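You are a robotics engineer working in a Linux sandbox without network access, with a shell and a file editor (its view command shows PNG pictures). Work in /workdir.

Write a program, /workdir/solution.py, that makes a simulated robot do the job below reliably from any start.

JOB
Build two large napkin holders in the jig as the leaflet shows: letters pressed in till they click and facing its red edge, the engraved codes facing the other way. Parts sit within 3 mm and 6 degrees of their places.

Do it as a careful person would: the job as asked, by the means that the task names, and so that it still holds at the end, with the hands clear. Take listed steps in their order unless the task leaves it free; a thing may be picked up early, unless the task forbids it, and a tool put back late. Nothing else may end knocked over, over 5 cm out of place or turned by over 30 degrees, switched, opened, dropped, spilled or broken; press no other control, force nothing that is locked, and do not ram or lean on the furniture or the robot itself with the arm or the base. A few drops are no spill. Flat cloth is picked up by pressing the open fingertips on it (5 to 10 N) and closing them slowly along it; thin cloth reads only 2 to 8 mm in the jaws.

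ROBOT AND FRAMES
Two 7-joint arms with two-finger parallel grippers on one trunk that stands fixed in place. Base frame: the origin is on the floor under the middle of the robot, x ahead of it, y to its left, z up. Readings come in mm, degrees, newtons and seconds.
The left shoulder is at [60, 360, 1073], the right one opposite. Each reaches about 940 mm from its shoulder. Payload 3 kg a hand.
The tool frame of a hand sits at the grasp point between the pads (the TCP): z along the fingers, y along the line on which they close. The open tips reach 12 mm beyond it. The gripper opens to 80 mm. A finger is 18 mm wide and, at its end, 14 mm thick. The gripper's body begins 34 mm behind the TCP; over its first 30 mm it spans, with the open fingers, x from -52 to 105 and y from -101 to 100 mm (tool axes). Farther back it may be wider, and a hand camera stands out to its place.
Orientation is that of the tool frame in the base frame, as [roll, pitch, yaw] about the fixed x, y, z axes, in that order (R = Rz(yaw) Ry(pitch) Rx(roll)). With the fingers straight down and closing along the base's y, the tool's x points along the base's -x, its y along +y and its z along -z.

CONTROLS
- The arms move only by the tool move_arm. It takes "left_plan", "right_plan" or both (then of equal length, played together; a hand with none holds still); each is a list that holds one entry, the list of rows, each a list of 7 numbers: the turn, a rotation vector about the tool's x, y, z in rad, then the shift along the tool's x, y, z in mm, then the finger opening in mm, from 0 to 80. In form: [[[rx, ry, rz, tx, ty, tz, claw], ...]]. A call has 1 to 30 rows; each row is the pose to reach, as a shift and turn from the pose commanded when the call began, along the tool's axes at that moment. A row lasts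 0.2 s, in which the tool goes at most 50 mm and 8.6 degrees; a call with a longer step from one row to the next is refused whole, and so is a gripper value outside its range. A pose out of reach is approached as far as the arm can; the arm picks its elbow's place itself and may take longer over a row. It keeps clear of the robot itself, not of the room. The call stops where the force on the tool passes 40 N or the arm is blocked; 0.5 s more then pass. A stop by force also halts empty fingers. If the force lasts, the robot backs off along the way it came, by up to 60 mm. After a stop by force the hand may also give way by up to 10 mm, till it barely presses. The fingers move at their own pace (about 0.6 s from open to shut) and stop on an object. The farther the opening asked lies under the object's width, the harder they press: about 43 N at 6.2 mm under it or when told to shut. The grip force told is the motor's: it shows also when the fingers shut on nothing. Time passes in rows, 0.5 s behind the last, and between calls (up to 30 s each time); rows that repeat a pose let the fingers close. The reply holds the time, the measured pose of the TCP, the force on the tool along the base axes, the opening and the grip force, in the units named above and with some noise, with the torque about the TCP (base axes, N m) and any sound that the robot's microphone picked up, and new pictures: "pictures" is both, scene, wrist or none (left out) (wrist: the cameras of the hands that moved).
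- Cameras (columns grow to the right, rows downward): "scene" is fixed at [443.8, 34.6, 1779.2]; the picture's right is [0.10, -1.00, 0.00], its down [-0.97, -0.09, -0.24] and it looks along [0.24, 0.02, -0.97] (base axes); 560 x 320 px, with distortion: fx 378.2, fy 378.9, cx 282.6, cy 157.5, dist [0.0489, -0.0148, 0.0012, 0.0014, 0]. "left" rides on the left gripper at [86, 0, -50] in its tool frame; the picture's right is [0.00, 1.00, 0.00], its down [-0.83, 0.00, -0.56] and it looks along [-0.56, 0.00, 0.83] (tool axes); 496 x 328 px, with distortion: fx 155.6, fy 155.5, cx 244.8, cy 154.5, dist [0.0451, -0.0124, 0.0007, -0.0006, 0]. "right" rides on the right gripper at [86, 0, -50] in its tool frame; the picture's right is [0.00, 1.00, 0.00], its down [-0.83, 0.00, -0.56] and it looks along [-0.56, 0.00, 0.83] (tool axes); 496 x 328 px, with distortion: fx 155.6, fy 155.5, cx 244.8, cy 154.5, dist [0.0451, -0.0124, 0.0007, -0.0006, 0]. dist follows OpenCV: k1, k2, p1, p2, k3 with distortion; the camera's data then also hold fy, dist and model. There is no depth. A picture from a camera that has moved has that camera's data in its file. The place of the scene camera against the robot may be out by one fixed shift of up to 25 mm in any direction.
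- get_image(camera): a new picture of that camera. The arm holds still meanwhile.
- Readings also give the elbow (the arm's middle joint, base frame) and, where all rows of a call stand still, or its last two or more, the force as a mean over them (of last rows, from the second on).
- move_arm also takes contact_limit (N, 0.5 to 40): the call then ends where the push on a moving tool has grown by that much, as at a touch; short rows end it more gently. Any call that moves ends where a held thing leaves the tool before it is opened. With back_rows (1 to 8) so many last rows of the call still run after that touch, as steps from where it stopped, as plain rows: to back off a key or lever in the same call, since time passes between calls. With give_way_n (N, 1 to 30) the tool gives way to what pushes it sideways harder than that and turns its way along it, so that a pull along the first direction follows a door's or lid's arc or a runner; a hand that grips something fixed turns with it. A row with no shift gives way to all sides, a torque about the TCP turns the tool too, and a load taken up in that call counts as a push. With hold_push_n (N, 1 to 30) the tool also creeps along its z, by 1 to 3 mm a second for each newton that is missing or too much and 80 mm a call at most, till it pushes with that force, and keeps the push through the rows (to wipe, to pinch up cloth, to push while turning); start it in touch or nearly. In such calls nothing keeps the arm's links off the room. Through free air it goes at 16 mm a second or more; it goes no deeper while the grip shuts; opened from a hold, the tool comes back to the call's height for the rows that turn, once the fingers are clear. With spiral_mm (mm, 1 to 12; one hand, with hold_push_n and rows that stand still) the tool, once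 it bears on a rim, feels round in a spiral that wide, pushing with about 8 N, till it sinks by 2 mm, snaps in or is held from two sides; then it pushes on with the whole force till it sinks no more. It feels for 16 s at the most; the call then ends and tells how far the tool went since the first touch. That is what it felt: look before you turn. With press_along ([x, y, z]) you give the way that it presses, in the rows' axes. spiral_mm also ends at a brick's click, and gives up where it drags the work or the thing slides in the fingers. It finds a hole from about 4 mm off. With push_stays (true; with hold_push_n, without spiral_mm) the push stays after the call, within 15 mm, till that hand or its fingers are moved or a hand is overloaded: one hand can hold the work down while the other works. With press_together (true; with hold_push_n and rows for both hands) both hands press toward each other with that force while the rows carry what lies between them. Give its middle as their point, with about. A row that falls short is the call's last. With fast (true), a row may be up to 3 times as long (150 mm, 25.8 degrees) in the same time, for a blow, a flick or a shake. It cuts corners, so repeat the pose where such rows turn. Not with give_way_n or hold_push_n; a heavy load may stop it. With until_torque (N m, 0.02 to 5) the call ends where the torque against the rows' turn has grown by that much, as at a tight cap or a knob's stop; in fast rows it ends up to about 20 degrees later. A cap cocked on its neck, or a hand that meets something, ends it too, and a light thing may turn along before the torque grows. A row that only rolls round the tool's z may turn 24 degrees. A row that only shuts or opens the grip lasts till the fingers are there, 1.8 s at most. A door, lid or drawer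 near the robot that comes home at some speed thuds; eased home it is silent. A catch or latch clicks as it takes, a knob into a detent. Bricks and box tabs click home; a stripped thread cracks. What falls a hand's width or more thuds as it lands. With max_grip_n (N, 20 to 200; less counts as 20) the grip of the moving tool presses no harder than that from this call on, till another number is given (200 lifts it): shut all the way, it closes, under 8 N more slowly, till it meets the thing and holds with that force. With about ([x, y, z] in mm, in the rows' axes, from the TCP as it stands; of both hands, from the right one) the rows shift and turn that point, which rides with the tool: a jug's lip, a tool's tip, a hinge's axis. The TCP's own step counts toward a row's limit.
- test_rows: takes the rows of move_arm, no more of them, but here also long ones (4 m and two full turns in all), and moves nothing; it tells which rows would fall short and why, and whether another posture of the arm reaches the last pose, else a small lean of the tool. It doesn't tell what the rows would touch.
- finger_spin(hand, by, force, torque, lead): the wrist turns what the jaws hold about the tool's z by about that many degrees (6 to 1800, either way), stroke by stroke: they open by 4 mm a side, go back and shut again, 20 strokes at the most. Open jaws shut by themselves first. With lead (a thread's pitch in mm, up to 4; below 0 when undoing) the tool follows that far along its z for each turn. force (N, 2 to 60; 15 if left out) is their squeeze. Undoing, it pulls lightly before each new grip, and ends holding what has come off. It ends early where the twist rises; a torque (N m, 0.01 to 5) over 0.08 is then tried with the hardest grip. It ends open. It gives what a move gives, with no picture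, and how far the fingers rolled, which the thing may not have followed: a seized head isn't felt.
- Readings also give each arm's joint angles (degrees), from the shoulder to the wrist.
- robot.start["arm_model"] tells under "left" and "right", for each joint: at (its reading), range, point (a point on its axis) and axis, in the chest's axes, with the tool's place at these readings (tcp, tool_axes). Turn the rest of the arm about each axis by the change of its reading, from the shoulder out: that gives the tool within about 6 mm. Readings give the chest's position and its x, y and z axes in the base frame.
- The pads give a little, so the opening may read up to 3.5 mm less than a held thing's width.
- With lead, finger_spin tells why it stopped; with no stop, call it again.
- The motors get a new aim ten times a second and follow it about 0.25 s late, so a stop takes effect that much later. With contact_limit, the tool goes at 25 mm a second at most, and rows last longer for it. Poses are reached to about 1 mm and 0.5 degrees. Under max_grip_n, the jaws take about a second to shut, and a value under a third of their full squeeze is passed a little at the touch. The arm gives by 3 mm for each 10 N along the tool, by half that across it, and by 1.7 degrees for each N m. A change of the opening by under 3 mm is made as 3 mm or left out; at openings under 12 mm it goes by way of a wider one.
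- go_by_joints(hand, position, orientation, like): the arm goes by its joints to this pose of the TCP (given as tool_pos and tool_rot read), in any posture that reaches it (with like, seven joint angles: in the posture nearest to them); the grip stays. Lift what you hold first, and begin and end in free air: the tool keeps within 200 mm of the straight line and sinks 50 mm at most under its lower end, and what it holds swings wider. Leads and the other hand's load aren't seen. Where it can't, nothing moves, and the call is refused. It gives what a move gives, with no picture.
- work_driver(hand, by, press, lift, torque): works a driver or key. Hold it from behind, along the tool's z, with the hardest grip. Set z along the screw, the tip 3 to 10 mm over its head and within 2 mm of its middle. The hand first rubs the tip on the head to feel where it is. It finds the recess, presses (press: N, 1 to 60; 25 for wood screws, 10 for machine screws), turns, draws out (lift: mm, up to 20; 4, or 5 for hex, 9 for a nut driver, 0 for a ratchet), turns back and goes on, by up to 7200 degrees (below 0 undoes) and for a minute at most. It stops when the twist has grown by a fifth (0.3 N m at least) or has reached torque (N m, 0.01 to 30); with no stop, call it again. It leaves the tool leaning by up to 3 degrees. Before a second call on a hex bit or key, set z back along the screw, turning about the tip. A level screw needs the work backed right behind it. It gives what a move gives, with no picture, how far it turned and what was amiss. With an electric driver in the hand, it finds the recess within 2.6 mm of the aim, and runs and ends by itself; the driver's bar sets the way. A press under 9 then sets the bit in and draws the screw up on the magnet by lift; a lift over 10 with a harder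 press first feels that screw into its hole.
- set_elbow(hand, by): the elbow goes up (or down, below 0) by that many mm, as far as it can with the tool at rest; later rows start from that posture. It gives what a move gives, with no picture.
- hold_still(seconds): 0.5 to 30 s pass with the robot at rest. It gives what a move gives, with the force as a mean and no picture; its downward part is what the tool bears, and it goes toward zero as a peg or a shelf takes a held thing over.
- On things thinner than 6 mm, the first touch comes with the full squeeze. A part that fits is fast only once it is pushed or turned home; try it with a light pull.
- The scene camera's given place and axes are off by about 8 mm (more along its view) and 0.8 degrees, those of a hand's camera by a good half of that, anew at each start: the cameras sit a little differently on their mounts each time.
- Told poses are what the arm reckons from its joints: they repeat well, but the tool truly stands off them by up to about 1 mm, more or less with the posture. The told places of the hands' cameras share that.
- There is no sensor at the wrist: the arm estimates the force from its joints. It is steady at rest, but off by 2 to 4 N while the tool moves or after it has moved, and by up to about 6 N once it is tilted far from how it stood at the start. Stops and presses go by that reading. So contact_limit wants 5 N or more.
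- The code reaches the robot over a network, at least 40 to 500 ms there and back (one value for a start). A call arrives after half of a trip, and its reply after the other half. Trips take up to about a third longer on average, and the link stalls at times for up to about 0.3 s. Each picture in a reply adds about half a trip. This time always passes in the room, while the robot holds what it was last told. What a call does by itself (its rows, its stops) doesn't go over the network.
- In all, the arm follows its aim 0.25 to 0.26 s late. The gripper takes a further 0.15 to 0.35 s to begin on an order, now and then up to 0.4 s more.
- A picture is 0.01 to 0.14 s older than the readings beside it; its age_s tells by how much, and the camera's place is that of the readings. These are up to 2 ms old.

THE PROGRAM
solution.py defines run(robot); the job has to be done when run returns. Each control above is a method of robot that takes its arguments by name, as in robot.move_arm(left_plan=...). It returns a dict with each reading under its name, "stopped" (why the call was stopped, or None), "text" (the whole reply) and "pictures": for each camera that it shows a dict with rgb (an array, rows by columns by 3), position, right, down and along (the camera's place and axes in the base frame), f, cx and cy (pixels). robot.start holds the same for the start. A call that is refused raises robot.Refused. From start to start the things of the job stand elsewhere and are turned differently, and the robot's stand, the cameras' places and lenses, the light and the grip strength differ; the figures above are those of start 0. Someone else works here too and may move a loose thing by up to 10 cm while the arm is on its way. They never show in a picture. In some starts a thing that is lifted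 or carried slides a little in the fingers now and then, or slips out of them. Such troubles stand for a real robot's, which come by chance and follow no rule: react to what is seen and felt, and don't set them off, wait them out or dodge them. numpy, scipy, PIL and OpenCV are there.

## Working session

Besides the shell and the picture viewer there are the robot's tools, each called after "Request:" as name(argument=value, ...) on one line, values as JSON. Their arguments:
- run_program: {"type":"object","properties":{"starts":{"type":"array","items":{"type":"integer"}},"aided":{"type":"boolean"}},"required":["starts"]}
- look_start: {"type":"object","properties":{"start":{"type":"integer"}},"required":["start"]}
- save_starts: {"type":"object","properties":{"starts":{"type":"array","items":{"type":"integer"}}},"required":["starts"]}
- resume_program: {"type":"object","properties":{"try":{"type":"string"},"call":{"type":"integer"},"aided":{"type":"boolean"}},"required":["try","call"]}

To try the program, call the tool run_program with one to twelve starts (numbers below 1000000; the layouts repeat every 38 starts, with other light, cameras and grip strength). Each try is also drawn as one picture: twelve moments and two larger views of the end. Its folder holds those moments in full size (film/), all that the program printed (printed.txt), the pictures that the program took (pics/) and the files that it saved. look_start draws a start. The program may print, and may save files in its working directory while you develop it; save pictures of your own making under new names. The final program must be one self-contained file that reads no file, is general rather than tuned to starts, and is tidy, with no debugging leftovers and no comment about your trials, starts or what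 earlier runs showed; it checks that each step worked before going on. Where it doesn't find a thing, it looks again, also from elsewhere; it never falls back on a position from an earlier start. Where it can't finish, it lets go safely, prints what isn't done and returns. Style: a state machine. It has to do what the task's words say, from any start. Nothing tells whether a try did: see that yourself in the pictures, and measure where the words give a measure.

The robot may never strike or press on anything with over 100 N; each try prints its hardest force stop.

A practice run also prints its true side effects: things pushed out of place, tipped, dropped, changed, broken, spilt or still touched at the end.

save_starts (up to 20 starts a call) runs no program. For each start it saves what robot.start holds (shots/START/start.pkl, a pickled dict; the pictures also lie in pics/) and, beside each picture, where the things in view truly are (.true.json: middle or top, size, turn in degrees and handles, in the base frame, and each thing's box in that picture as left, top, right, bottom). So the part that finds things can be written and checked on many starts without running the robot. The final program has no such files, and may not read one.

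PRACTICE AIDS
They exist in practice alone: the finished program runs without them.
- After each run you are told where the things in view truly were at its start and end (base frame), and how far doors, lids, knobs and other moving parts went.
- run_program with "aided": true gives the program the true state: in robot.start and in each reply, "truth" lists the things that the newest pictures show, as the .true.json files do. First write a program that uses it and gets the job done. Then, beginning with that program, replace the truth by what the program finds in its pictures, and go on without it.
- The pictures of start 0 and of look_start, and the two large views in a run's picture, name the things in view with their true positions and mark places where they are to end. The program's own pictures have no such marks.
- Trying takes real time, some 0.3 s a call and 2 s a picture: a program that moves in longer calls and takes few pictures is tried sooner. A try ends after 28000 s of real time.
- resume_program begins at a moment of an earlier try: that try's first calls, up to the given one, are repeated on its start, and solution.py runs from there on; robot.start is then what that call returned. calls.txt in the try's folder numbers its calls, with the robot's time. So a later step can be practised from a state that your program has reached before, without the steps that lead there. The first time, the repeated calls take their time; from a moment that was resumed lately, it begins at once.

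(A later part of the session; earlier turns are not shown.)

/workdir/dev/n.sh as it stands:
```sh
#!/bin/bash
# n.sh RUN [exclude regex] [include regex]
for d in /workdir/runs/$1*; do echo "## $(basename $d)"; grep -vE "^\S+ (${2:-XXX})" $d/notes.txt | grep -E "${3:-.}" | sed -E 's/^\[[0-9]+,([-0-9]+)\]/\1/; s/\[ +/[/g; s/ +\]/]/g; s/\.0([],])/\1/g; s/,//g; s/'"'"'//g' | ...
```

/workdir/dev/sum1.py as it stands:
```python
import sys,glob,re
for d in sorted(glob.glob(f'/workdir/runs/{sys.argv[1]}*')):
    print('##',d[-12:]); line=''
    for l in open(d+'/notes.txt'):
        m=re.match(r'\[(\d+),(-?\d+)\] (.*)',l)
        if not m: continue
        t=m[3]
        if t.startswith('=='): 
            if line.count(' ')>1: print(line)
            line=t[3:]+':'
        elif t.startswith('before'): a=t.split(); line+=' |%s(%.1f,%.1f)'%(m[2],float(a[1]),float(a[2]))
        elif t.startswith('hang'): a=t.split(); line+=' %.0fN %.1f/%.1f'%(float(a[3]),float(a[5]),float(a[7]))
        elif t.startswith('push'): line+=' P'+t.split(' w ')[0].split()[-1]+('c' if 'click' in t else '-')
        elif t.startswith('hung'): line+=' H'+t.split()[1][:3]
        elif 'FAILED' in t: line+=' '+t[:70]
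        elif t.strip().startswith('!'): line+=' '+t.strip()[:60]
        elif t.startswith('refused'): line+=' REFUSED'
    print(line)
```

Request:
run_program(starts=[0,3,4,6,8,10,13,14,16,19,22,25], aided=true)

```text
start 0: the program ran to its end; ended at 1823 s after 955 calls; force stops 0; side effects: none; picture: runs/067_start0/film.png
truly, at the start (base frame, mm): large slotted foot middle [605.0, 370.0, 758.0], turned -90.0 degrees; large engraved plate middle [695.0, 370.0, 804.0], turned -90.0 degrees; large drilled plate middle [828.0, 370.0, 797.0], turned -90.0 degrees; large slotted foot middle [605.0, -260.0, 758.0], turned -90.0 degrees; large engraved plate middle [695.0, -260.0, 804.0], turned -90.0 degrees; large drilled plate middle [827.0, -260.0, 797.0], turned -90.0 degrees; large letter k middle [676.0, 196.0, 755.0], turned -90.0 degrees; large letter n middle [676.0, 124.0, 755.0], turned -90.0 degrees; large digit eight middle [608.0, 160.0, 755.0], turned -90.0 degrees; large digit five middle [608.0, 212.0, 755.0], turned -90.0 degrees; large digit eight middle [608.0, 108.0, 755.0], turned -90.0 degrees; large letter k middle [676.0, -86.0, 755.0], turned -90.0 degrees; large letter n middle [676.0, -14.0, 755.0], turned -90.0 degrees; large digit eight middle [608.0, 2.0, 755.0], turned -90.0 degrees; large digit five middle [608.0, -102.0, 755.0], turned -90.0 degrees; large digit eight middle [608.0, -50.0, 755.0], turned -90.0 degrees
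truly, at the end (base frame, mm): large slotted foot middle [805.0, 150.0, 753.0], turned -90.0 degrees; large engraved plate middle [695.0, 370.0, 804.0], turned -90.0 degrees; large drilled plate middle [781.0, -41.0, 806.0], turned -89.0 degrees; large slotted foot middle [805.0, -40.0, 753.0], turned -90.0 degrees; large engraved plate middle [695.0, -260.0, 804.0], turned -90.0 degrees; large drilled plate middle [783.0, 150.0, 805.0], turned -91.0 degrees; large letter k middle [780.0, 171.0, 830.0], turned -91.0 degrees; large letter n middle [779.0, 131.0, 830.0], turned -91.0 degrees; large digit eight middle [780.0, 174.0, 785.0], turned -91.0 degrees; large digit five middle [779.0, 151.0, 785.0], turned -91.0 degrees; large digit eight middle [779.0, 129.0, 785.0], turned -91.0 degrees; large letter k middle [776.0, -20.0, 830.0], turned -90.0 degrees; large letter n middle [777.0, -60.0, 830.0], turned -89.0 degrees; large digit eight middle [778.0, -62.0, 785.0], turned -89.0 degrees; large digit five middle [778.0, -40.0, 785.0], turned -89.0 degrees; large digit eight middle [778.0, -17.0, 785.0], turned -89.0 degrees
[955,151] off [ 1.57  1.76 13.64 -3.69  2.93  1.13]
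[955,151] MOVE FAILED target [ 695.64  299.04  930.   -179.71   35.31  -89.8 ] at [ 692.7  302.7  931.2  172.7   32.7 -106.1] q [ 163.7  -33.3 -144.8  100.1  -54.4   72.7  118.9]
[955,151] FAILED the left arm did not get to its pose (out of reach)

start 3: the program ran to its end; ended at 1648 s after 860 calls; force stops 0; side effects: none; picture: runs/067_start3/film.png
truly, at the start (base frame, mm): large slotted foot middle [605.0, 370.0, 758.0], turned -90.0 degrees; large engraved plate middle [695.0, 370.0, 804.0], turned -90.0 degrees; large drilled plate middle [828.0, 370.0, 797.0], turned -90.0 degrees; large slotted foot middle [605.0, -260.0, 758.0], turned -90.0 degrees; large engraved plate middle [695.0, -260.0, 804.0], turned -90.0 degrees; large drilled plate middle [827.0, -260.0, 797.0], turned -90.0 degrees; large letter k middle [676.0, 196.0, 755.0], turned -90.0 degrees; large letter n middle [676.0, 124.0, 755.0], turned -90.0 degrees; large digit eight middle [608.0, 160.0, 755.0], turned -90.0 degrees; large digit five middle [608.0, 212.0, 755.0], turned -90.0 degrees; large digit eight middle [608.0, 108.0, 755.0], turned -90.0 degrees; large letter k middle [676.0, -86.0, 755.0], turned -90.0 degrees; large letter n middle [676.0, -14.0, 755.0], turned -90.0 degrees; large digit eight middle [608.0, 2.0, 755.0], turned -90.0 degrees; large digit five middle [608.0, -102.0, 755.0], turned -90.0 degrees; large digit eight middle [608.0, -50.0, 755.0], turned -90.0 degrees
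truly, at the end (base frame, mm): large slotted foot middle [805.0, 150.0, 753.0], turned -90.0 degrees; large engraved plate middle [695.0, 370.0, 804.0], turned -90.0 degrees; large drilled plate middle [783.0, -41.0, 805.0], turned -89.0 degrees; large slotted foot middle [805.0, -41.0, 753.0], turned -90.0 degrees; large engraved plate middle [695.0, -260.0, 804.0], turned -90.0 degrees; large drilled plate middle [783.0, 151.0, 805.0], turned -91.0 degrees; large letter k middle [780.0, 171.0, 830.0], turned -91.0 degrees; large letter n middle [779.0, 132.0, 830.0], turned -91.0 degrees; large digit eight middle [780.0, 174.0, 785.0], turned -91.0 degrees; large digit five middle [779.0, 151.0, 785.0], turned -91.0 degrees; large digit eight middle [779.0, 129.0, 785.0], turned -91.0 degrees; large letter k middle [779.0, -20.0, 830.0], turned -89.0 degrees; large letter n middle [779.0, -60.0, 830.0], turned -89.0 degrees; large digit eight middle [779.0, -63.0, 785.0], turned -89.0 degrees; large digit five middle [779.0, -40.0, 785.0], turned -89.0 degrees; large digit eight middle [779.0, -18.0, 785.0], turned -89.0 degrees
[860,128] off [ 1.1   1.92 13.36 -4.51  3.24  0.7 ]
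[860,128] MOVE FAILED target [ 695.05  298.8   930.   -179.55   35.04  -89.8 ] at [ 691.8  302.9  932.   172.7   32.3 -105.7] q [ 163.5  -33.2 -144.7  100.1  -54.    72.5  118.9]
[860,128] FAILED the left arm did not get to its pose (out of reach)

start 4: the program ran to its end; ended at 978 s after 503 calls; force stops 0; side effects: none; picture: runs/067_start4/film.png
truly, at the start (base frame, mm): large slotted foot middle [655.0, 320.0, 758.0], turned -90.0 degrees; large engraved plate middle [745.0, 320.0, 804.0], turned -90.0 degrees; large drilled plate middle [878.0, 320.0, 797.0], turned -90.0 degrees; large slotted foot middle [655.0, -310.0, 758.0], turned -90.0 degrees; large engraved plate middle [745.0, -310.0, 804.0], turned -90.0 degrees; large drilled plate middle [877.0, -310.0, 797.0], turned -90.0 degrees; large letter k middle [726.0, 146.0, 755.0], turned -90.0 degrees; large letter n middle [726.0, 74.0, 755.0], turned -90.0 degrees; large digit eight middle [658.0, 110.0, 755.0], turned -90.0 degrees; large digit five middle [658.0, 162.0, 755.0], turned -90.0 degrees; large digit eight middle [658.0, 58.0, 755.0], turned -90.0 degrees; large letter k middle [726.0, -136.0, 755.0], turned -90.0 degrees; large letter n middle [726.0, -64.0, 755.0], turned -90.0 degrees; large digit eight middle [658.0, -48.0, 755.0], turned -90.0 degrees; large digit five middle [658.0, -152.0, 755.0], turned -90.0 degrees; large digit eight middle [658.0, -100.0, 755.0], turned -90.0 degrees
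truly, at the end (base frame, mm): large slotted foot middle [854.0, 100.0, 753.0], turned -90.0 degrees; large engraved plate middle [745.0, 320.0, 804.0], turned -90.0 degrees; large drilled plate middle [832.0, -90.0, 805.0], turned -90.0 degrees; large slotted foot middle [854.0, -90.0, 753.0], turned -90.0 degrees; large engraved plate middle [745.0, -310.0, 804.0], turned -90.0 degrees; large drilled plate middle [832.0, 100.0, 805.0], turned -90.0 degrees; large letter k middle [829.0, 121.0, 830.0], turned -90.0 degrees; large letter n middle [627.0, 76.0, 749.0], turned -106.0 degrees; large digit eight middle [829.0, 124.0, 785.0], turned -90.0 degrees; large digit five middle [829.0, 101.0, 785.0], turned -90.0 degrees; large digit eight middle [829.0, 79.0, 785.0], turned -90.0 degrees; large letter k middle [726.0, -136.0, 755.0], turned -90.0 degrees; large letter n middle [726.0, -64.0, 755.0], turned -90.0 degrees; large digit eight middle [658.0, -48.0, 755.0], turned -90.0 degrees; large digit five middle [658.0, -152.0, 755.0], turned -90.0 degrees; large digit eight middle [658.0, -100.0, 755.0], turned -90.0 degrees
[503,83]   ! move_arm heard: thud | stopped in row 6 (left hand): the held thing left the tool; the commanded pose is now the measured one
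[503,83] MOVE FAILED target [731.07  74.55 870.   180.    -5.    -0.32] at [730.2  74.4 870.2 179.9  -4.9  -0.3] q [   8.8   44.5   18.3   86.   -19.6   47.9 -145.9]
[503,83] FAILED the left arm did not get to its pose (stopped in row 6 (left hand): the held thing left the tool; the commanded pose is now the measured one)

start 6: the program ran to its end; ended at 1604 s after 906 calls; force stops 0; side effects: none; picture: runs/067_start6/film.png
truly, at the start (base frame, mm): large slotted foot middle [655.0, 270.0, 758.0], turned -90.0 degrees; large engraved plate middle [745.0, 270.0, 804.0], turned -90.0 degrees; large drilled plate middle [878.0, 270.0, 797.0], turned -90.0 degrees; large slotted foot middle [655.0, -360.0, 758.0], turned -90.0 degrees; large engraved plate middle [745.0, -360.0, 804.0], turned -90.0 degrees; large drilled plate middle [877.0, -360.0, 797.0], turned -90.0 degrees; large letter k middle [726.0, 96.0, 755.0], turned -90.0 degrees; large letter n middle [726.0, 24.0, 755.0], turned -90.0 degrees; large digit eight middle [658.0, 60.0, 755.0], turned -90.0 degrees; large digit five middle [658.0, 112.0, 755.0], turned -90.0 degrees; large digit eight middle [658.0, 8.0, 755.0], turned -90.0 degrees; large letter k middle [726.0, -186.0, 755.0], turned -90.0 degrees; large letter n middle [726.0, -114.0, 755.0], turned -90.0 degrees; large digit eight middle [658.0, -98.0, 755.0], turned -90.0 degrees; large digit five middle [658.0, -202.0, 755.0], turned -90.0 degrees; large digit eight middle [658.0, -150.0, 755.0], turned -90.0 degrees
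truly, at the end (base frame, mm): large slotted foot middle [854.0, 50.0, 753.0], turned -90.0 degrees; large engraved plate middle [877.0, 51.0, 806.0], turned 90.0 degrees; large drilled plate middle [833.0, -140.0, 805.0], turned -90.0 degrees; large slotted foot middle [855.0, -140.0, 753.0], turned -90.0 degrees; large engraved plate middle [877.0, -140.0, 806.0], turned 90.0 degrees; large drilled plate middle [829.0, 51.0, 806.0], turned -90.0 degrees; large letter k middle [824.0, 71.0, 830.0], turned -90.0 degrees; large letter n middle [824.0, 32.0, 830.0], turned -90.0 degrees; large digit eight middle [827.0, 74.0, 785.0], turned -90.0 degrees; large digit five middle [827.0, 51.0, 785.0], turned -90.0 degrees; large digit eight middle [827.0, 29.0, 785.0], turned -90.0 degrees; large letter k middle [829.0, -119.0, 830.0], turned -90.0 degrees; large letter n middle [829.0, -159.0, 830.0], turned -90.0 degrees; large digit eight middle [829.0, -162.0, 785.0], turned -90.0 degrees; large digit five middle [829.0, -139.0, 785.0], turned -90.0 degrees; large digit eight middle [829.0, -117.0, 785.0], turned -90.0 degrees
ALL DONE

start 8: the program ran to its end; ended at 1803 s after 837 calls; force stops 0; side effects: nh sign12 on the floor; picture: runs/067_start8/film.png
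truly, at the start (base frame, mm): large slotted foot middle [605.0, 320.0, 758.0], turned -90.0 degrees; large engraved plate middle [695.0, 320.0, 804.0], turned -90.0 degrees; large drilled plate middle [828.0, 320.0, 797.0], turned -90.0 degrees; large slotted foot middle [605.0, -310.0, 758.0], turned -90.0 degrees; large engraved plate middle [695.0, -310.0, 804.0], turned -90.0 degrees; large drilled plate middle [827.0, -310.0, 797.0], turned -90.0 degrees; large letter k middle [676.0, 146.0, 755.0], turned -90.0 degrees; large letter n middle [676.0, 74.0, 755.0], turned -90.0 degrees; large digit eight middle [608.0, 110.0, 755.0], turned -90.0 degrees; large digit five middle [608.0, 162.0, 755.0], turned -90.0 degrees; large digit eight middle [608.0, 58.0, 755.0], turned -90.0 degrees; large letter k middle [676.0, -136.0, 755.0], turned -90.0 degrees; large letter n middle [676.0, -64.0, 755.0], turned -90.0 degrees; large digit eight middle [608.0, -48.0, 755.0], turned -90.0 degrees; large digit five middle [608.0, -152.0, 755.0], turned -90.0 degrees; large digit eight middle [608.0, -100.0, 755.0], turned -90.0 degrees
truly, at the end (base frame, mm): large slotted foot middle [805.0, 100.0, 753.0], turned -90.0 degrees; large engraved plate middle [827.0, 100.0, 806.0], turned 89.0 degrees; large drilled plate middle [783.0, -91.0, 805.0], turned -89.0 degrees; large slotted foot middle [805.0, -91.0, 753.0], turned -90.0 degrees; large engraved plate middle [695.0, -310.0, 804.0], turned -90.0 degrees; large drilled plate middle [783.0, 101.0, 805.0], turned -91.0 degrees; large letter k middle [780.0, 121.0, 830.0], turned -91.0 degrees; large letter n middle [779.0, 82.0, 830.0], turned -91.0 degrees; large digit eight middle [780.0, 124.0, 785.0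], turned -91.0 degrees; large digit five middle [779.0, 102.0, 785.0], turned -91.0 degrees; large digit eight middle [779.0, 79.0, 785.0], turned -91.0 degrees; large letter k middle [779.0, -70.0, 830.0], turned -89.0 degrees; large letter n middle [779.0, -110.0, 830.0], turned -89.0 degrees; large digit five middle [779.0, -90.0, 785.0], turned -89.0 degrees; large digit eight middle [779.0, -68.0, 785.0], turned -89.0 degrees; napkin holder leaflet middle [1007.0, 32.0, 873.0], turned -88.0 degrees
[837,127] off [ -2.28   2.36 -19.11  -3.98  -5.54   1.5 ]
[837,127] MOVE FAILED target [ 694.67 -240.11  930.    179.19   35.14   89.29] at [ 689.1 -244.2  931.  -170.6   31.3  111.9] q [ 163.6  -37.9 -137.1   96.8  -57.3   77.9  118.7]
[837,127] FAILED the right arm did not get to its pose (out of reach)

start 10: the program ran to its end; ended at 413 s after 238 calls; force stops 0; side effects: none; picture: runs/067_start10/film.png
truly, at the start (base frame, mm): large slotted foot middle [605.0, 270.0, 758.0], turned -90.0 degrees; large engraved plate middle [695.0, 270.0, 804.0], turned -90.0 degrees; large drilled plate middle [828.0, 270.0, 797.0], turned -90.0 degrees; large slotted foot middle [605.0, -360.0, 758.0], turned -90.0 degrees; large engraved plate middle [695.0, -360.0, 804.0], turned -90.0 degrees; large drilled plate middle [827.0, -360.0, 797.0], turned -90.0 degrees; large letter k middle [676.0, 96.0, 755.0], turned -90.0 degrees; large letter n middle [676.0, 24.0, 755.0], turned -90.0 degrees; large digit eight middle [608.0, 60.0, 755.0], turned -90.0 degrees; large digit five middle [608.0, 112.0, 755.0], turned -90.0 degrees; large digit eight middle [608.0, 8.0, 755.0], turned -90.0 degrees; large letter k middle [676.0, -186.0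, 755.0], turned -90.0 degrees; large letter n middle [676.0, -114.0, 755.0], turned -90.0 degrees; large digit eight middle [608.0, -98.0, 755.0], turned -90.0 degrees; large digit five middle [608.0, -202.0, 755.0], turned -90.0 degrees; large digit eight middle [608.0, -150.0, 755.0], turned -90.0 degrees
truly, at the end (base frame, mm): large slotted foot middle [806.0, 50.0, 753.0], turned -90.0 degrees; large engraved plate middle [695.0, 270.0, 804.0], turned -90.0 degrees; large drilled plate middle [799.0, -168.0, 821.0], turned -92.0 degrees; large slotted foot middle [805.0, -141.0, 753.0], turned -90.0 degrees; large engraved plate middle [695.0, -360.0, 804.0], turned -90.0 degrees; large drilled plate middle [783.0, 50.0, 805.0], turned -90.0 degrees; large letter k middle [676.0, 96.0, 755.0], turned -90.0 degrees; large letter n middle [676.0, 24.0, 755.0], turned -90.0 degrees; large digit eight middle [608.0, 60.0, 755.0], turned -90.0 degrees; large digit five middle [608.0, 112.0, 755.0], turned -90.0 degrees; large digit eight middle [608.0, 8.0, 755.0], turned -90.0 degrees; large letter k middle [676.0, -186.0, 755.0], turned -90.0 degrees; large letter n middle [676.0, -114.0, 755.0], turned -90.0 degrees; large digit eight middle [608.0, -98.0, 755.0], turned -90.0 degrees; large digit five middle [608.0, -202.0, 755.0], turned -90.0 degrees; large digit eight middle [608.0, -150.0, 755.0], turned -90.0 degrees
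[238,47]   ! move_arm heard: thud | stopped in row 7 (right hand): the held thing left the tool; the commanded pose is now the measured one
[238,47] MOVE FAILED target [ 782.97 -189.45 1010.    180.     34.73  -90.01] at [ 783.1 -190.  1009.9  179.9   34.9  -89.9] q [  15.1   38.1  -13.2   76.8   46.3   70.2 -103.5]
[238,47] FAILED the right arm did not get to its pose (stopped in row 7 (right hand): the held thing left the tool; the commanded pose is now the measured one)

start 13: the program ran to its end; ended at 1532 s after 847 calls; force stops 0; side effects: none; picture: runs/067_start13/film.png
truly, at the start (base frame, mm): large slotted foot middle [605.0, 220.0, 758.0], turned -90.0 degrees; large engraved plate middle [695.0, 220.0, 804.0], turned -90.0 degrees; large drilled plate middle [828.0, 220.0, 797.0], turned -90.0 degrees; large slotted foot middle [605.0, -410.0, 758.0], turned -90.0 degrees; large engraved plate middle [695.0, -410.0, 804.0], turned -90.0 degrees; large drilled plate middle [827.0, -410.0, 797.0], turned -90.0 degrees; large letter k middle [676.0, 46.0, 755.0], turned -90.0 degrees; large letter n middle [676.0, -26.0, 755.0], turned -90.0 degrees; large digit eight middle [608.0, 10.0, 755.0], turned -90.0 degrees; large digit five middle [608.0, 62.0, 755.0], turned -90.0 degrees; large digit eight middle [608.0, -42.0, 755.0], turned -90.0 degrees; large letter k middle [676.0, -236.0, 755.0], turned -90.0 degrees; large letter n middle [676.0, -164.0, 755.0], turned -90.0 degrees; large digit eight middle [608.0, -148.0, 755.0], turned -90.0 degrees; large digit five middle [608.0, -252.0, 755.0], turned -90.0 degrees; large digit eight middle [608.0, -200.0, 755.0], turned -90.0 degrees
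truly, at the end (base frame, mm): large slotted foot middle [805.0, 0.0, 753.0], turned -90.0 degrees; large engraved plate middle [827.0, 0.0, 806.0], turned 90.0 degrees; large drilled plate middle [783.0, -191.0, 805.0], turned -89.0 degrees; large slotted foot middle [805.0, -190.0, 753.0], turned -90.0 degrees; large engraved plate middle [695.0, -410.0, 804.0], turned -90.0 degrees; large drilled plate middle [783.0, 1.0, 805.0], turned -91.0 degrees; large letter k middle [779.0, 21.0, 830.0], turned -91.0 degrees; large letter n middle [779.0, -18.0, 830.0], turned -91.0 degrees; large digit five middle [779.0, 2.0, 785.0], turned -91.0 degrees; large digit eight middle [728.0, -40.0, 745.0], turned 19.0 degrees; napkin holder leaflet middle [1018.0, -94.0, 873.0], turned -93.0 degrees
[847,124] off [ -1.07   2.03 -10.91  -3.32  -2.42   0.83]
[847,124] MOVE FAILED target [ 694.65 -339.71  930.    179.06   35.15   89.24] at [ 692.2 -342.9  931.2 -174.7   32.7  102.3] q [ 163.3  -30.5 -149.7  102.7  -52.7   68.1  118.7]
[847,124] FAILED the right arm did not get to its pose (out of reach)

start 14: the program ran to its end; ended at 1563 s after 790 calls; force stops 0; side effects: none; picture: runs/067_start14/film.png
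truly, at the start (base frame, mm): large slotted foot middle [605.0, 270.0, 758.0], turned -90.0 degrees; large engraved plate middle [695.0, 270.0, 804.0], turned -90.0 degrees; large drilled plate middle [828.0, 270.0, 797.0], turned -90.0 degrees; large slotted foot middle [605.0, -360.0, 758.0], turned -90.0 degrees; large engraved plate middle [695.0, -360.0, 804.0], turned -90.0 degrees; large drilled plate middle [828.0, -360.0, 797.0], turned -90.0 degrees; large letter k middle [676.0, 96.0, 755.0], turned -90.0 degrees; large letter n middle [676.0, 24.0, 755.0], turned -90.0 degrees; large digit eight middle [608.0, 60.0, 755.0], turned -90.0 degrees; large digit five middle [608.0, 112.0, 755.0], turned -90.0 degrees; large digit eight middle [608.0, 8.0, 755.0], turned -90.0 degrees; large letter k middle [676.0, -186.0, 755.0], turned -90.0 degrees; large letter n middle [676.0, -114.0, 755.0], turned -90.0 degrees; large digit eight middle [608.0, -98.0, 755.0], turned -90.0 degrees; large digit five middle [608.0, -202.0, 755.0], turned -90.0 degrees; large digit eight middle [608.0, -150.0, 755.0], turned -90.0 degrees
truly, at the end (base frame, mm): large slotted foot middle [805.0, 50.0, 753.0], turned -90.0 degrees; large engraved plate middle [827.0, 50.0, 806.0], turned 89.0 degrees; large drilled plate middle [783.0, -141.0, 805.0], turned -89.0 degrees; large slotted foot middle [805.0, -140.0, 753.0], turned -90.0 degrees; large engraved plate middle [695.0, -360.0, 804.0], turned -90.0 degrees; large drilled plate middle [783.0, 50.0, 805.0], turned -91.0 degrees; large letter k middle [780.0, 71.0, 830.0], turned -91.0 degrees; large letter n middle [779.0, 31.0, 830.0], turned -91.0 degrees; large digit eight middle [606.0, -98.0, 755.0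], turned -92.0 degrees; large digit eight middle [608.0, -150.0, 755.0], turned -90.0 degrees; napkin holder leaflet middle [1057.0, -90.0, 873.0], turned -85.0 degrees
[790,122] off [ -1.18   2.14 -13.74  -3.78  -3.25   1.04]
[790,122] MOVE FAILED target [ 696.06 -289.2   930.    179.91   34.87   89.95] at [ 692.8 -292.9  931.3 -172.3   31.8  106.2] q [ 163.8  -34.2 -143.7   99.   -53.9   73.6  118.8]
[790,122] FAILED the right arm did not get to its pose (out of reach)

start 16: the program ran to its end; ended at 1658 s after 824 calls; force stops 0; side effects: none; picture: runs/067_start16/film.png
truly, at the start (base frame, mm): large slotted foot middle [555.0, 420.0, 758.0], turned -90.0 degrees; large engraved plate middle [645.0, 420.0, 804.0], turned -90.0 degrees; large drilled plate middle [778.0, 420.0, 797.0], turned -90.0 degrees; large slotted foot middle [555.0, -210.0, 758.0], turned -90.0 degrees; large engraved plate middle [645.0, -210.0, 804.0], turned -90.0 degrees; large drilled plate middle [777.0, -210.0, 797.0], turned -90.0 degrees; large letter k middle [626.0, 246.0, 755.0], turned -90.0 degrees; large letter n middle [626.0, 174.0, 755.0], turned -90.0 degrees; large digit eight middle [558.0, 210.0, 755.0], turned -90.0 degrees; large digit five middle [558.0, 262.0, 755.0], turned -90.0 degrees; large digit eight middle [558.0, 158.0, 755.0], turned -90.0 degrees; large letter k middle [626.0, -36.0, 755.0], turned -90.0 degrees; large letter n middle [626.0, 36.0, 755.0], turned -90.0 degrees; large digit eight middle [558.0, 52.0, 755.0], turned -90.0 degrees; large digit five middle [558.0, -52.0, 755.0], turned -90.0 degrees; large digit eight middle [558.0, 0.0, 755.0], turned -90.0 degrees
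truly, at the end (base frame, mm): large slotted foot middle [755.0, 200.0, 753.0], turned -90.0 degrees; large engraved plate middle [645.0, 420.0, 804.0], turned -90.0 degrees; large drilled plate middle [733.0, 9.0, 805.0], turned -89.0 degrees; large slotted foot middle [755.0, 9.0, 753.0], turned -90.0 degrees; large engraved plate middle [645.0, -210.0, 804.0], turned -90.0 degrees; large drilled plate middle [733.0, 201.0, 805.0], turned -91.0 degrees; large letter k middle [730.0, 221.0, 830.0], turned -91.0 degrees; large letter n middle [729.0, 182.0, 830.0], turned -91.0 degrees; large digit eight middle [730.0, 224.0, 785.0], turned -91.0 degrees; large digit five middle [729.0, 202.0, 785.0], turned -91.0 degrees; large digit eight middle [729.0, 179.0, 785.0], turned -91.0 degrees; large letter k middle [729.0, 30.0, 830.0], turned -89.0 degrees; large letter n middle [729.0, -10.0, 830.0], turned -89.0 degrees; large digit eight middle [730.0, -13.0, 785.0], turned -89.0 degrees; large digit five middle [729.0, 10.0, 785.0], turned -89.0 degrees; large digit eight middle [729.0, 32.0, 785.0], turned -89.0 degrees
[824,125] off [ 0.93  1.97 10.86 -4.03  2.79  0.26]
[824,125] MOVE FAILED target [ 645.59  349.25  930.   -179.93   35.06  -89.97] at [ 642.8  352.7  932.1  173.8   32.5 -102.9] q [ 163.4  -21.8 -152.5  114.5  -49.5   62.8  118.8]
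[824,125] FAILED the left arm did not get to its pose (out of reach)

start 19: the program ran to its end; ended at 1540 s after 779 calls; force stops 0; side effects: none; picture: runs/067_start19/film.png
truly, at the start (base frame, mm): large slotted foot middle [505.0, 270.0, 758.0], turned -90.0 degrees; large engraved plate middle [595.0, 270.0, 804.0], turned -90.0 degrees; large drilled plate middle [728.0, 270.0, 797.0], turned -90.0 degrees; large slotted foot middle [505.0, -360.0, 758.0], turned -90.0 degrees; large engraved plate middle [595.0, -360.0, 804.0], turned -90.0 degrees; large drilled plate middle [727.0, -360.0, 797.0], turned -90.0 degrees; large letter k middle [576.0, 96.0, 755.0], turned -90.0 degrees; large letter n middle [576.0, 24.0, 755.0], turned -90.0 degrees; large digit eight middle [508.0, 60.0, 755.0], turned -90.0 degrees; large digit five middle [508.0, 112.0, 755.0], turned -90.0 degrees; large digit eight middle [508.0, 8.0, 755.0], turned -90.0 degrees; large letter k middle [576.0, -186.0, 755.0], turned -90.0 degrees; large letter n middle [576.0, -114.0, 755.0], turned -90.0 degrees; large digit eight middle [508.0, -98.0, 755.0], turned -90.0 degrees; large digit five middle [508.0, -202.0, 755.0], turned -90.0 degrees; large digit eight middle [508.0, -150.0, 755.0], turned -90.0 degrees
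truly, at the end (base frame, mm): large slotted foot middle [705.0, 50.0, 753.0], turned -90.0 degrees; large engraved plate middle [595.0, 270.0, 804.0], turned -90.0 degrees; large drilled plate middle [683.0, -140.0, 805.0], turned -89.0 degrees; large slotted foot middle [705.0, -140.0, 753.0], turned -90.0 degrees; large engraved plate middle [595.0, -360.0, 804.0], turned -90.0 degrees; large drilled plate middle [683.0, 51.0, 805.0], turned -91.0 degrees; large letter k middle [680.0, 71.0, 830.0], turned -91.0 degrees; large letter n middle [679.0, 32.0, 830.0], turned -91.0 degrees; large digit eight middle [680.0, 74.0, 785.0], turned -91.0 degrees; large digit five middle [679.0, 52.0, 785.0], turned -91.0 degrees; large digit eight middle [679.0, 29.0, 785.0], turned -91.0 degrees; large letter k middle [576.0, -186.0, 755.0], turned -90.0 degrees; large letter n middle [576.0, -114.0, 755.0], turned -90.0 degrees; large digit eight middle [508.0, -98.0, 755.0], turned -90.0 degrees; large digit five middle [523.0, -210.0, 752.0], turned -100.0 degrees; large digit eight middle [679.0, -117.0, 785.0], turned -89.0 degrees
[779,134]   ! move_arm stopped in row 3 (right hand): the held thing left the tool; the commanded pose is now the measured one
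[779,134] MOVE FAILED target [ 517.4  -203.27  780.46  180.     24.      0.17] at [ 517.4 -203.5  780.3  180.    24.     0.2] q [  -6.6   32.7   23.1  121.8   -7.7   51.4 -158.5]
[779,134] FAILED the right arm did not get to its pose (stopped in row 3 (right hand): the held thing left the tool; the commanded pose is now the measured one)

start 22: the program ran to its end; ended at 1792 s after 957 calls; force stops 0; side effects: none; picture: runs/067_start22/film.png
truly, at the start (base frame, mm): large slotted foot middle [555.0, 370.0, 758.0], turned -90.0 degrees; large engraved plate middle [645.0, 370.0, 804.0], turned -90.0 degrees; large drilled plate middle [778.0, 370.0, 797.0], turned -90.0 degrees; large slotted foot middle [555.0, -260.0, 758.0], turned -90.0 degrees; large engraved plate middle [645.0, -260.0, 804.0], turned -90.0 degrees; large drilled plate middle [778.0, -260.0, 797.0], turned -90.0 degrees; large letter k middle [626.0, 196.0, 755.0], turned -90.0 degrees; large letter n middle [626.0, 124.0, 755.0], turned -90.0 degrees; large digit eight middle [558.0, 160.0, 755.0], turned -90.0 degrees; large digit five middle [558.0, 212.0, 755.0], turned -90.0 degrees; large digit eight middle [558.0, 108.0, 755.0], turned -90.0 degrees; large letter k middle [626.0, -86.0, 755.0], turned -90.0 degrees; large letter n middle [626.0, -14.0, 755.0], turned -90.0 degrees; large digit eight middle [558.0, 2.0, 755.0], turned -90.0 degrees; large digit five middle [558.0, -102.0, 755.0], turned -90.0 degrees; large digit eight middle [558.0, -50.0, 755.0], turned -90.0 degrees
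truly, at the end (base frame, mm): large slotted foot middle [755.0, 150.0, 753.0], turned -90.0 degrees; large engraved plate middle [777.0, 150.0, 806.0], turned 89.0 degrees; large drilled plate middle [733.0, -41.0, 805.0], turned -90.0 degrees; large slotted foot middle [755.0, -40.0, 753.0], turned -90.0 degrees; large engraved plate middle [777.0, -41.0, 806.0], turned 89.0 degrees; large drilled plate middle [733.0, 151.0, 805.0], turned -91.0 degrees; large letter k middle [730.0, 171.0, 830.0], turned -91.0 degrees; large letter n middle [729.0, 132.0, 830.0], turned -91.0 degrees; large digit eight middle [730.0, 174.0, 785.0], turned -91.0 degrees; large digit five middle [729.0, 152.0, 785.0], turned -91.0 degrees; large digit eight middle [729.0, 129.0, 785.0], turned -91.0 degrees; large letter k middle [729.0, -20.0, 830.0], turned -90.0 degrees; large letter n middle [729.0, -60.0, 830.0], turned -90.0 degrees; large digit eight middle [729.0, -62.0, 785.0], turned -90.0 degrees; large digit five middle [729.0, -40.0, 785.0], turned -90.0 degrees; large digit eight middle [730.0, -17.0, 785.0], turned -90.0 degrees
ALL DONE

start 25: the program ran to its end; ended at 2569 s after 1275 calls; force stops 0; side effects: none; picture: runs/067_start25/film.png
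truly, at the start (base frame, mm): large slotted foot middle [655.0, 270.0, 758.0], turned -90.0 degrees; large engraved plate middle [745.0, 270.0, 804.0], turned -90.0 degrees; large drilled plate middle [878.0, 270.0, 797.0], turned -90.0 degrees; large slotted foot middle [655.0, -360.0, 758.0], turned -90.0 degrees; large engraved plate middle [745.0, -360.0, 804.0], turned -90.0 degrees; large drilled plate middle [877.0, -360.0, 797.0], turned -90.0 degrees; large letter k middle [726.0, 96.0, 755.0], turned -90.0 degrees; large letter n middle [726.0, 24.0, 755.0], turned -90.0 degrees; large digit eight middle [658.0, 60.0, 755.0], turned -90.0 degrees; large digit five middle [658.0, 112.0, 755.0], turned -90.0 degrees; large digit eight middle [658.0, 8.0, 755.0], turned -90.0 degrees; large letter k middle [726.0, -186.0, 755.0], turned -90.0 degrees; large letter n middle [726.0, -114.0, 755.0], turned -90.0 degrees; large digit eight middle [658.0, -98.0, 755.0], turned -90.0 degrees; large digit five middle [658.0, -202.0, 755.0], turned -90.0 degrees; large digit eight middle [658.0, -150.0, 755.0], turned -90.0 degrees
truly, at the end (base frame, mm): large slotted foot middle [855.0, 50.0, 753.0], turned -90.0 degrees; large engraved plate middle [877.0, 50.0, 806.0], turned 90.0 degrees; large drilled plate middle [833.0, -141.0, 805.0], turned -89.0 degrees; large slotted foot middle [855.0, -141.0, 753.0], turned -90.0 degrees; large engraved plate middle [877.0, -141.0, 806.0], turned 90.0 degrees; large drilled plate middle [833.0, 51.0, 805.0], turned -91.0 degrees; large letter k middle [830.0, 71.0, 830.0], turned -91.0 degrees; large letter n middle [829.0, 32.0, 830.0], turned -91.0 degrees; large digit eight middle [830.0, 74.0, 785.0],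 turned -91.0 degrees; large digit five middle [829.0, 52.0, 785.0], turned -91.0 degrees; large digit eight middle [829.0, 29.0, 785.0], turned -91.0 degrees; large letter k middle [829.0, -120.0, 830.0], turned -89.0 degrees; large letter n middle [830.0, -160.0, 830.0], turned -89.0 degrees; large digit eight middle [830.0, -163.0, 785.0], turned -89.0 degrees; large digit five middle [785.0, -172.0, 745.0], turned 9.0 degrees; large digit eight middle [829.0, -118.0, 785.0], turned -89.0 degrees
ALL DONE
```

```bash
cd /workdir; python3 dev/sum1.py 067 | cut -c1-330 | grep -vE "^(engraved|dismiss|cal|pocket|ready)"
```

```text
## s/067_start0
l0: |57(0.0,0.3) P14c
50: |63(0.0,0.3) 1N 6.5/7.1 H2.8 P16c
r0: |70(0.0,0.3) 2N 6.5/6.8 H2.6 P15c
K0: |77(0.0,0.3) P14c
N0: |83(0.0,0.3) 2N 6.6/6.9 H2.4 P18c
l1: |92(0.0,0.3) P16c
51: |98(0.0,0.3) 5N 7.5/8.3 |101(0.0,1.4) 4N 8.2/8.0 |104(0.0,-0.8) 5N 8.0/8.3 |107(1.2,0.3) 4N 7.7/8.1 |110(-1.2,0.3) 6N 8.7/9.1 CHAR FAILED 5 the 5 did not find its holes |117(0.0,0.3) 2N 6.5/7.0 H2.6 P14c
r1: |124(0.0,0.3) 3N 6.2/6.6 H2.5 P15c
K1: |131(0.0,0.3) P16c
N1: |137(0.0,0.3) 7N 7.5/10.3 |140(0.0,1.4) 4N 6.7/8.1 7N 5.9/8.4 |144(0.0,-0.8) 8N 9.0/11.6 |147(1.2,0.3) 6N 7.5/7.9 H3.4 P15c
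## /067_start10
drilled1: ! move_arm heard: thud | stopped in row 7 (right hand): the  MOVE FAILED target [ 782.97 -189.45 1010.    180.     34.73  -90.01] a FAILED the right arm did not get to its pose (stopped in row 7 (right 
## /067_start13
l0: |57(0.0,0.3) P14c
50: |63(0.0,0.3) 3N 7.0/7.7 6N 5.8/6.8 H2.6 P19c
r0: ! move_arm stopped in row 6 (left hand): the held thing left MOVE FAILED target [ 696.4   -22.83  789.15 -179.91  -62.16    2.86] a CHAR FAILED right 8 the left arm did not get to its pose (stopped in r
K0: |74(0.0,0.3) P19c
N0: |80(0.0,0.3) 1N 6.4/6.4 H2.6 P19c
l1: |89(0.0,0.3) P16c
51: |95(0.0,0.3) 1N 6.5/6.9 H2.4 P15c
r1: |102(0.0,0.3) 1N 6.6/6.8 H2.5 P15c
K1: |109(0.0,0.3) P15c
N1: |115(0.0,0.3) 2N 6.7/6.7 H2.6 P15c
## /067_start14
l0: |57(0.0,0.3) P16c
50: |63(0.0,0.3) 3N 6.2/6.8 H2.6 P14c
r0: |70(0.0,0.3) 0N 6.5/6.8 H2.8 P14c
K0: |77(0.0,0.3) P13c
N0: |83(0.0,0.3) 3N 6.8/7.2 H2.7 P16c
l1: PICK FAILED left 8 the left 8 is not on its rails
51: |94(0.0,0.3) 3N 6.5/6.9 H2.8 P14c
r1: PICK FAILED right 8 the right 8 is not on its rails
K1: |103(0.0,0.3) P16c ! move_arm the right wrist leant on something, up to 13 N ! move_arm the right wrist leant on something, up to 8 N ! move_arm the right wrist leant on something, up to 4 N
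N1: |109(0.0,0.3) 4N 6.0/8.6 6N 4.7/8.2 |113(0.0,1.4) 2N 6.7/7.0 H2.9 P16c
## /067_start16
l0: |57(0.0,0.3) P14c
50: |63(0.0,0.3) 2N 6.4/7.6 3N 5.8/7.2 7N 5.4/7.0 H3.7 P15c
r0: |72(0.0,0.3) 3N 6.8/7.0 H2.6 P18c
K0: |79(0.0,0.3) P16c
N0: |85(0.0,0.3) 0N 6.4/6.5 H2.9 P17c
l1: |94(0.0,0.3) P15c
51: |100(0.0,0.3) 1N 6.5/6.8 H2.8 P17c
r1: |107(0.0,0.3) -0N 6.4/6.8 H2.7 P14c
K1: |114(0.0,0.3) ! move_arm the right wrist leant on something, up to 9 N ! move_arm the right wrist leant on something, up to 7 N ! move_arm the right wrist leant on something, up to 6 N ! move_arm the right wrist leant on something, up to 13 N ! move_arm the right wrist leant on something, up to 12 N |  P19c ! move_arm the ri
N1: |120(0.0,0.3) 4N 6.6/8.4 7N 5.7/7.7 H3.7 P17c
## /067_start19
l0: |57(0.0,0.3) P13c
50: |63(0.0,0.3) 0N 6.2/6.8 H2.9 P15c
r0: |70(0.0,0.3) 4N 6.5/6.5 H2.8 P16c
K0: |77(0.0,0.3) P14c
N0: |83(0.0,0.3) 1N 6.5/6.8 H2.7 P20c
l1: |92(0.0,0.3) P27- |94(0.0,1.4) P20c
51: |100(0.0,0.3) 6N 8.2/8.4 |103(0.0,1.4) 4N 7.9/8.5 10N 7.1/8.0 |107(0.0,-0.8) 8N 9.1/9.8 |110(1.2,0.3) 6N 8.1/8.7 |113(-1.2,0.3) 7N 9.1/9.8 CHAR FAILED 5 the 5 did not find its holes |120(0.0,0.3) 7N 8.1/8.5 |123(0.0,1.4) 5N 7.9/8.6 |126(0.0,-0.8) 6N 8.4/8.9 |129(1.2,0.3) 5N 7.8/8.2 |132(-1.2,0.3) 6N 8.3/8.3 CHAR FAILED 5 the
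## /067_start22
l0: |57(0.0,0.3) P14c
50: |63(0.0,0.3) 3N 6.3/7.0 H2.5 P18c
r0: |70(0.0,0.3) 3N 6.6/6.8 H2.6 P16c
K0: |77(0.0,0.3) P15c
N0: |83(0.0,0.3) 1N 6.5/6.5 H2.5 P15c
l1: |91(0.0,0.3) P16c
51: |97(0.0,0.3) 2N 6.5/6.9 H2.6 P16c
r1: |104(0.0,0.3) 2N 6.7/6.7 H2.5 P18c
K1: |111(0.0,0.3) P16c
N1: |117(0.0,0.3) 1N 6.7/9.6 3N 4.4/7.8 5N 3.8/8.3 |122(0.0,1.4) 2N 7.1/9.3 4N 4.9/7.3 H3.1 P13c
## /067_start25
l0: |57(0.0,0.3) P13c
50: |63(0.0,0.3) 2N 7.2/5.6 H2.7 P16c
r0: |70(0.0,0.3) 1N 6.2/7.0 H2.7 P17c
K0: |77(0.0,0.3) P15c
N0: |83(0.0,0.3) 2N 6.5/7.1 H2.5 P19c
l1: |92(0.0,0.3) P12c
51: |98(0.0,0.3) 4N 6.5/7.1 H2.5 P32- CHAR FAILED 5 the 5 did not click
r1: |105(0.0,0.3) 3N 6.2/6.8 H2.7 P18c
K1: |112(0.0,0.3) P16c
N1: |118(0.0,0.3) 4N 6.9/9.5 7N 5.2/8.7 |122(0.0,1.4) 6N 7.0/8.3 |125(0.0,-0.8) 9N 8.7/10.3 |128(1.2,0.3) 4N 7.0/8.3 8N 6.0/8.3 |132(-1.2,0.3) 7N 7.8/10.4 CHAR FAILED N the N did not find its holes |139(0.0,0.3) 7N 7.8/9.7 |142(0.0,1.4) 5N 7.3/8.9 |145(0.0,-0.8) 8N 8.7/10.9 |148(1.2,0.3) 6N 6.9/8.1 |151(-1.2,0.3) 9N 8.2/10.8 CHA
## s/067_start3
l0: |56(0.0,0.3) P13c
50: |62(0.0,0.3) 2N 7.7/8.5 6N 5.9/7.0 H3.3 P16c
r0: |70(0.0,0.3) 4N 6.5/7.2 H2.5 P20c
K0: CHAR FAILED K the K has slid in the fingers ! move_arm stopped in row 4 (left hand): the held thing left |82(0.0,0.3) P14c
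N0: |88(0.0,0.3) 3N 6.6/7.2 5N 6.2/7.3 H2.5 P19c
l1: |98(0.0,0.3) P14c
51: |104(0.0,0.3) 2N 6.3/7.0 H2.7 P15c
r1: |111(0.0,0.3) 0N 6.6/6.9 H2.9 P12c
K1: |118(0.0,0.3) P19c
N1: |124(0.0,0.3) 4N 6.4/6.8 H3.1 P16c
## s/067_start4
l0: |57(0.0,0.3) P13c
50: |63(0.0,0.3) 3N 6.3/7.0 H2.8 P15c
r0: |70(0.0,0.3) 3N 6.9/7.0 H2.8 P15c
K0: |77(0.0,0.3) P16c
N0: CHAR FAILED N the N has slid in the fingers ! move_arm heard: thud | stopped in row 6 (left hand): the h MOVE FAILED target [731.07  74.55 870.   180.    -5.    -0.32] at [730 FAILED the left arm did not get to its pose (stopped in row 6 (left ha
## s/067_start6
l0: |57(0.0,0.3) P12c
50: |63(0.0,0.3) 1N 6.3/7.5 4N 5.7/7.0 H2.5 P14c
r0: |71(0.0,0.3) 3N 6.6/7.2 5N 6.4/7.1 H3.1 P17c
K0: |79(0.0,0.3) P18c
N0: |85(0.0,0.3) -1N 6.6/6.7 H2.5 P19c
l1: |94(0.0,0.3) P17c
51: |100(0.0,0.3) 2N 6.4/7.1 H2.5 P13c
r1: |107(0.0,0.3) 1N 6.7/7.0 H2.5 P14c
K1: |114(0.0,0.3) P15c
N1: |120(0.0,0.3) 0N 6.7/7.0 H2.4 P17c
## s/067_start8
l0: |56(0.0,0.3) P12c
50: |62(0.0,0.3) 2N 6.7/7.3 4N 6.2/6.9 H2.9 P16c
r0: |70(0.0,0.3) 2N 6.8/7.0 H3.2 P22c
K0: |77(0.0,0.3) P14c
N0: |83(0.0,0.3) 2N 6.0/6.9 H3.2 P13c
l1: |92(0.0,0.3) P14c
51: |98(0.0,0.3) 1N 6.5/7.0 H3.0 P11c
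r1: ! go_by_joints heard: thud | stopped (right hand): the held  CHAR FAILED right 8 the right arm was stopped (stopped (right hand): t ! move_arm heard: thud
K1: |108(0.0,0.3) P16c
N1: |114(0.0,0.3) 5N 7.6/10.0 |117(0.0,1.4) 3N 6.5/7.3 5N 5.9/7.5 H3.9 P17c
```

```bash
cd /workdir && cat dev/ik.py; cat dev/clear.py | head -40; W=170 dev/n.sh 067_start14 XX . | awk '/== l1/,/== K1/' | head -20;  W=170 dev/n.sh 067_start16 XX . | awk '/== K1/,/== N1/'
```

```text
exec(open('/workdir/dev/clear.py').read())
from scipy.optimize import least_squares
ST=FakeRobot.start
def fk(side,q,all_=False):
    m=ST['arm_model'][side]; T=shift(*ST['chest position']); pts=[]
    for p,ax,q0,qi in zip(m['point'],m['axis'],m['at'],q):
        pts.append(apply(T,p))
        T=T@shift(*p)@from_vector(np.r_[np.array(ax)*(qi-q0),0,0,0])@shift(*-np.array(p))
    E=shift(*m['tcp']); E[:3,:3]=Rotation.from_matrix(np.array(m['tool_axes']).T).as_matrix()
    return (T@E,np.array(pts)) if all_ else T@E
RNG=np.array(ST['arm_model']['left']['range'])
def ik(side,pose,q0,w=0.01):
    q0=np.array(q0,float)
    def r(q):
        v=to_vector(inv(pose)@fk(side,q)); return np.r_[v[:3]*3,v[3:],w*(q-q0)]
    s=least_squares(r,np.clip(q0,RNG[:,0]+1,RNG[:,1]-1),bounds=(RNG[:,0],RNG[:,1]))
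    return s.x,np.linalg.norm(s.fun[:6])
exec(open('/workdir/dev/lib.py').read())
from scipy.spatial import cKDTree, ConvexHull
def surf(corners,step=4.0):
    corners=np.array(corners,float); h=ConvexHull(corners); out=[]
    for s in h.simplices:
        a,b,c=corners[s]; n=int(max(np.linalg.norm(b-a),np.linalg.norm(c-a),np.linalg.norm(c-b))/step)+1
        i,j=np.mgrid[:n+1,:n+1]; m=i+j<=n; out.append(a+np.outer(i[m]/n,b-a)+np.outer(j[m]/n,c-a))
    p=np.vstack(out); _,k=np.unique(np.round(p/step*1.2),axis=0,return_index=True); return np.vstack([p[k],corners])
def bx(x,y,z): return [(a,b,c) for a in x for b in y for c in z]
def fingers(o):
    P=[]
    for s in (-1,1):
        P.append(surf(bx((-9,9),(s*o/2,s*(o/2+14)),(-9,12)),2))
        P.append(surf(bx((-9.5,9.5),(s*(o/2+7),s*(o/2+14)),(-9,))+bx((-12,12),(s*(o/2+12),s*(o/2+31)),(-36,)),3))
    return np.vstack(P)
BODY=surf(bx((-20,20),(-101,101),(-34,))+bx((-31,31),(-101,101),(-100,-107)))
BLOCK=surf(bx((-52,-29),(-17,17),(-44,-81)))
CAM=np.vstack([surf([(x,y,z) for x,z in ((94,-49),(111,-70),(94,-83),(77,-62)) for y in (-12,12)]),surf(bx((25,90),(-6,6),(-62,-78)))])
LINK=surf([(43*np.cos(a),43*np.sin(a),z) for a in np.arange(16)*np.pi/8 for z in (-107,-260)],6)
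PARTS=dict(body=BODY,block=BLOCK,cam=CAM,link=LINK)
def hand(o): return np.vstack([fingers(o),BODY,BLOCK,CAM,LINK])
def boxdist(p,lo,hi):
    d=np.maximum(np.array(lo)-p,p-np.array(hi)); return np.where((d<0).all(1),d.max(1),np.linalg.norm(np.maximum(d,0),axis=1)).min()
class FakeRobot:
    start=pickle.load(open('/workdir/shots/36/start.pkl','rb'))
L,R=Arm(FakeRobot,'left'),Arm(FakeRobot,'right')
LAYOUTS=[(505,-45),(505,-95),(505,105),(505,5),(555,-45),(555,-95),(555,105),(555,5),(555,55),(605,-45),(605,-95),(605,105),(605,5),(605,55),(655,-45),(655,5),(655,55)]
SEATS=dict(K=(-20.32,24.74),N=(19.27,24.47),f=(-0.73,-20.9),l=(-23.12,-20.84),r=(21.9,-20.84))
def tipgrip(arm,u,v,d,t): return by_corner(shift(u,v,-d)@arm.hand(0,t),1 if t<0 else -1) if t else shift(u,v,-d)@arm.hand(0,0)@shift(0,0,-12)
85 == l1
87 left 8 [-0.56 -10.17 1.57 -0.07 0.01 -1.02] 0.60 0.22
87 PICK FAILED left 8 the left 8 is not on its rails
87 == 51
89 5 [-0.44 0.36 0.35 0.23 0.01 -0.62] 0.73 0.90
89 touch -0.06 [-1. 0.2 6.6]
89 grip [-0.1 -0.18 -0.22 0.04 -0.27 -0.08] 17.60 17.80
90 plate [0.35 0.42 0.03 0.17 0.31 -0.06] 9 0.59
90 fork 13.30
91 plate [-0.21 -0.12 0.08 0.44 0.75 0.49] 9 0.57
92 plate [0.48 -0.12 0.1 0.45 0.72 1.08] 9 0.60
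93 in hand [-0. -0. 0. -0.2] 0.90 17.60
93 plate [1.26 -0.08 0.07 0.56 0.86 1.78] 9 0.64
94 before 0 0.30 [( five [771 -140 785] -87 90)]
95 plate [1.14 0.48 0.03 0.57 0.75 1.29] 3 0.66
95 hang 6.00 force 3.10 kin 6.54 depth 6.93
95 hung 2.80 23.60
95 push 5 8 10 12 14 w -2.00 click 
96 end [(ter k [780 72 830] -91 90) (ter n [779 32 830] -91 90) (eight [780 74 785] -91 90) ( five [779 52 785] -91 90) (eight [779 29 785] -91 90) ( five [779 -140 785] 
96 == r1
109 == K1
111 K [0.16 0.4 0.26 -0.07 -0.09 0.04] 0.98 0.98
111 touch 0.11 [-1.1 2. 5.3]
111 grip [0.1 -0.1 0.06 -0.01 -0.1 0.01] 25.50 19.00
112 plate [0.63 0.63 0.05 -0.51 1.44 -0.61] 3 0.54
112 fork 13.30
113 in hand [0.08 -0.18 0.06 -0.01] 0.73 25.50
113 plate [3.07 -0.53 0.36 0.05 1.82 1.24] 2 0.48
114 before 0 0.30 [(eight [729 32 785] -90 91)]
114 ! move_arm the right wrist leant on something up to 9 N
114 ! move_arm the right wrist leant on something up to 7 N
114 ! move_arm the right wrist leant on something up to 6 N
114 ! move_arm the right wrist leant on something up to 13 N
114 ! move_arm the right wrist leant on something up to 12 N | heard: snap
114 push 1 1 4 5 9 10 13 14 16 19 w -7.00 click 
114 ! move_arm the right wrist leant on something up to 13 N
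114 ! move_arm the right wrist leant on something up to 7 N
115 end [(ter k [730 221 830] -91 90) (ter n [729 182 830] -91 90) (eight [730 224 785] -91 90) ( five [729 202 785] -91 90) (eight [729 179 785] -91 90) (ter k [729 30 8
115 == N1
```

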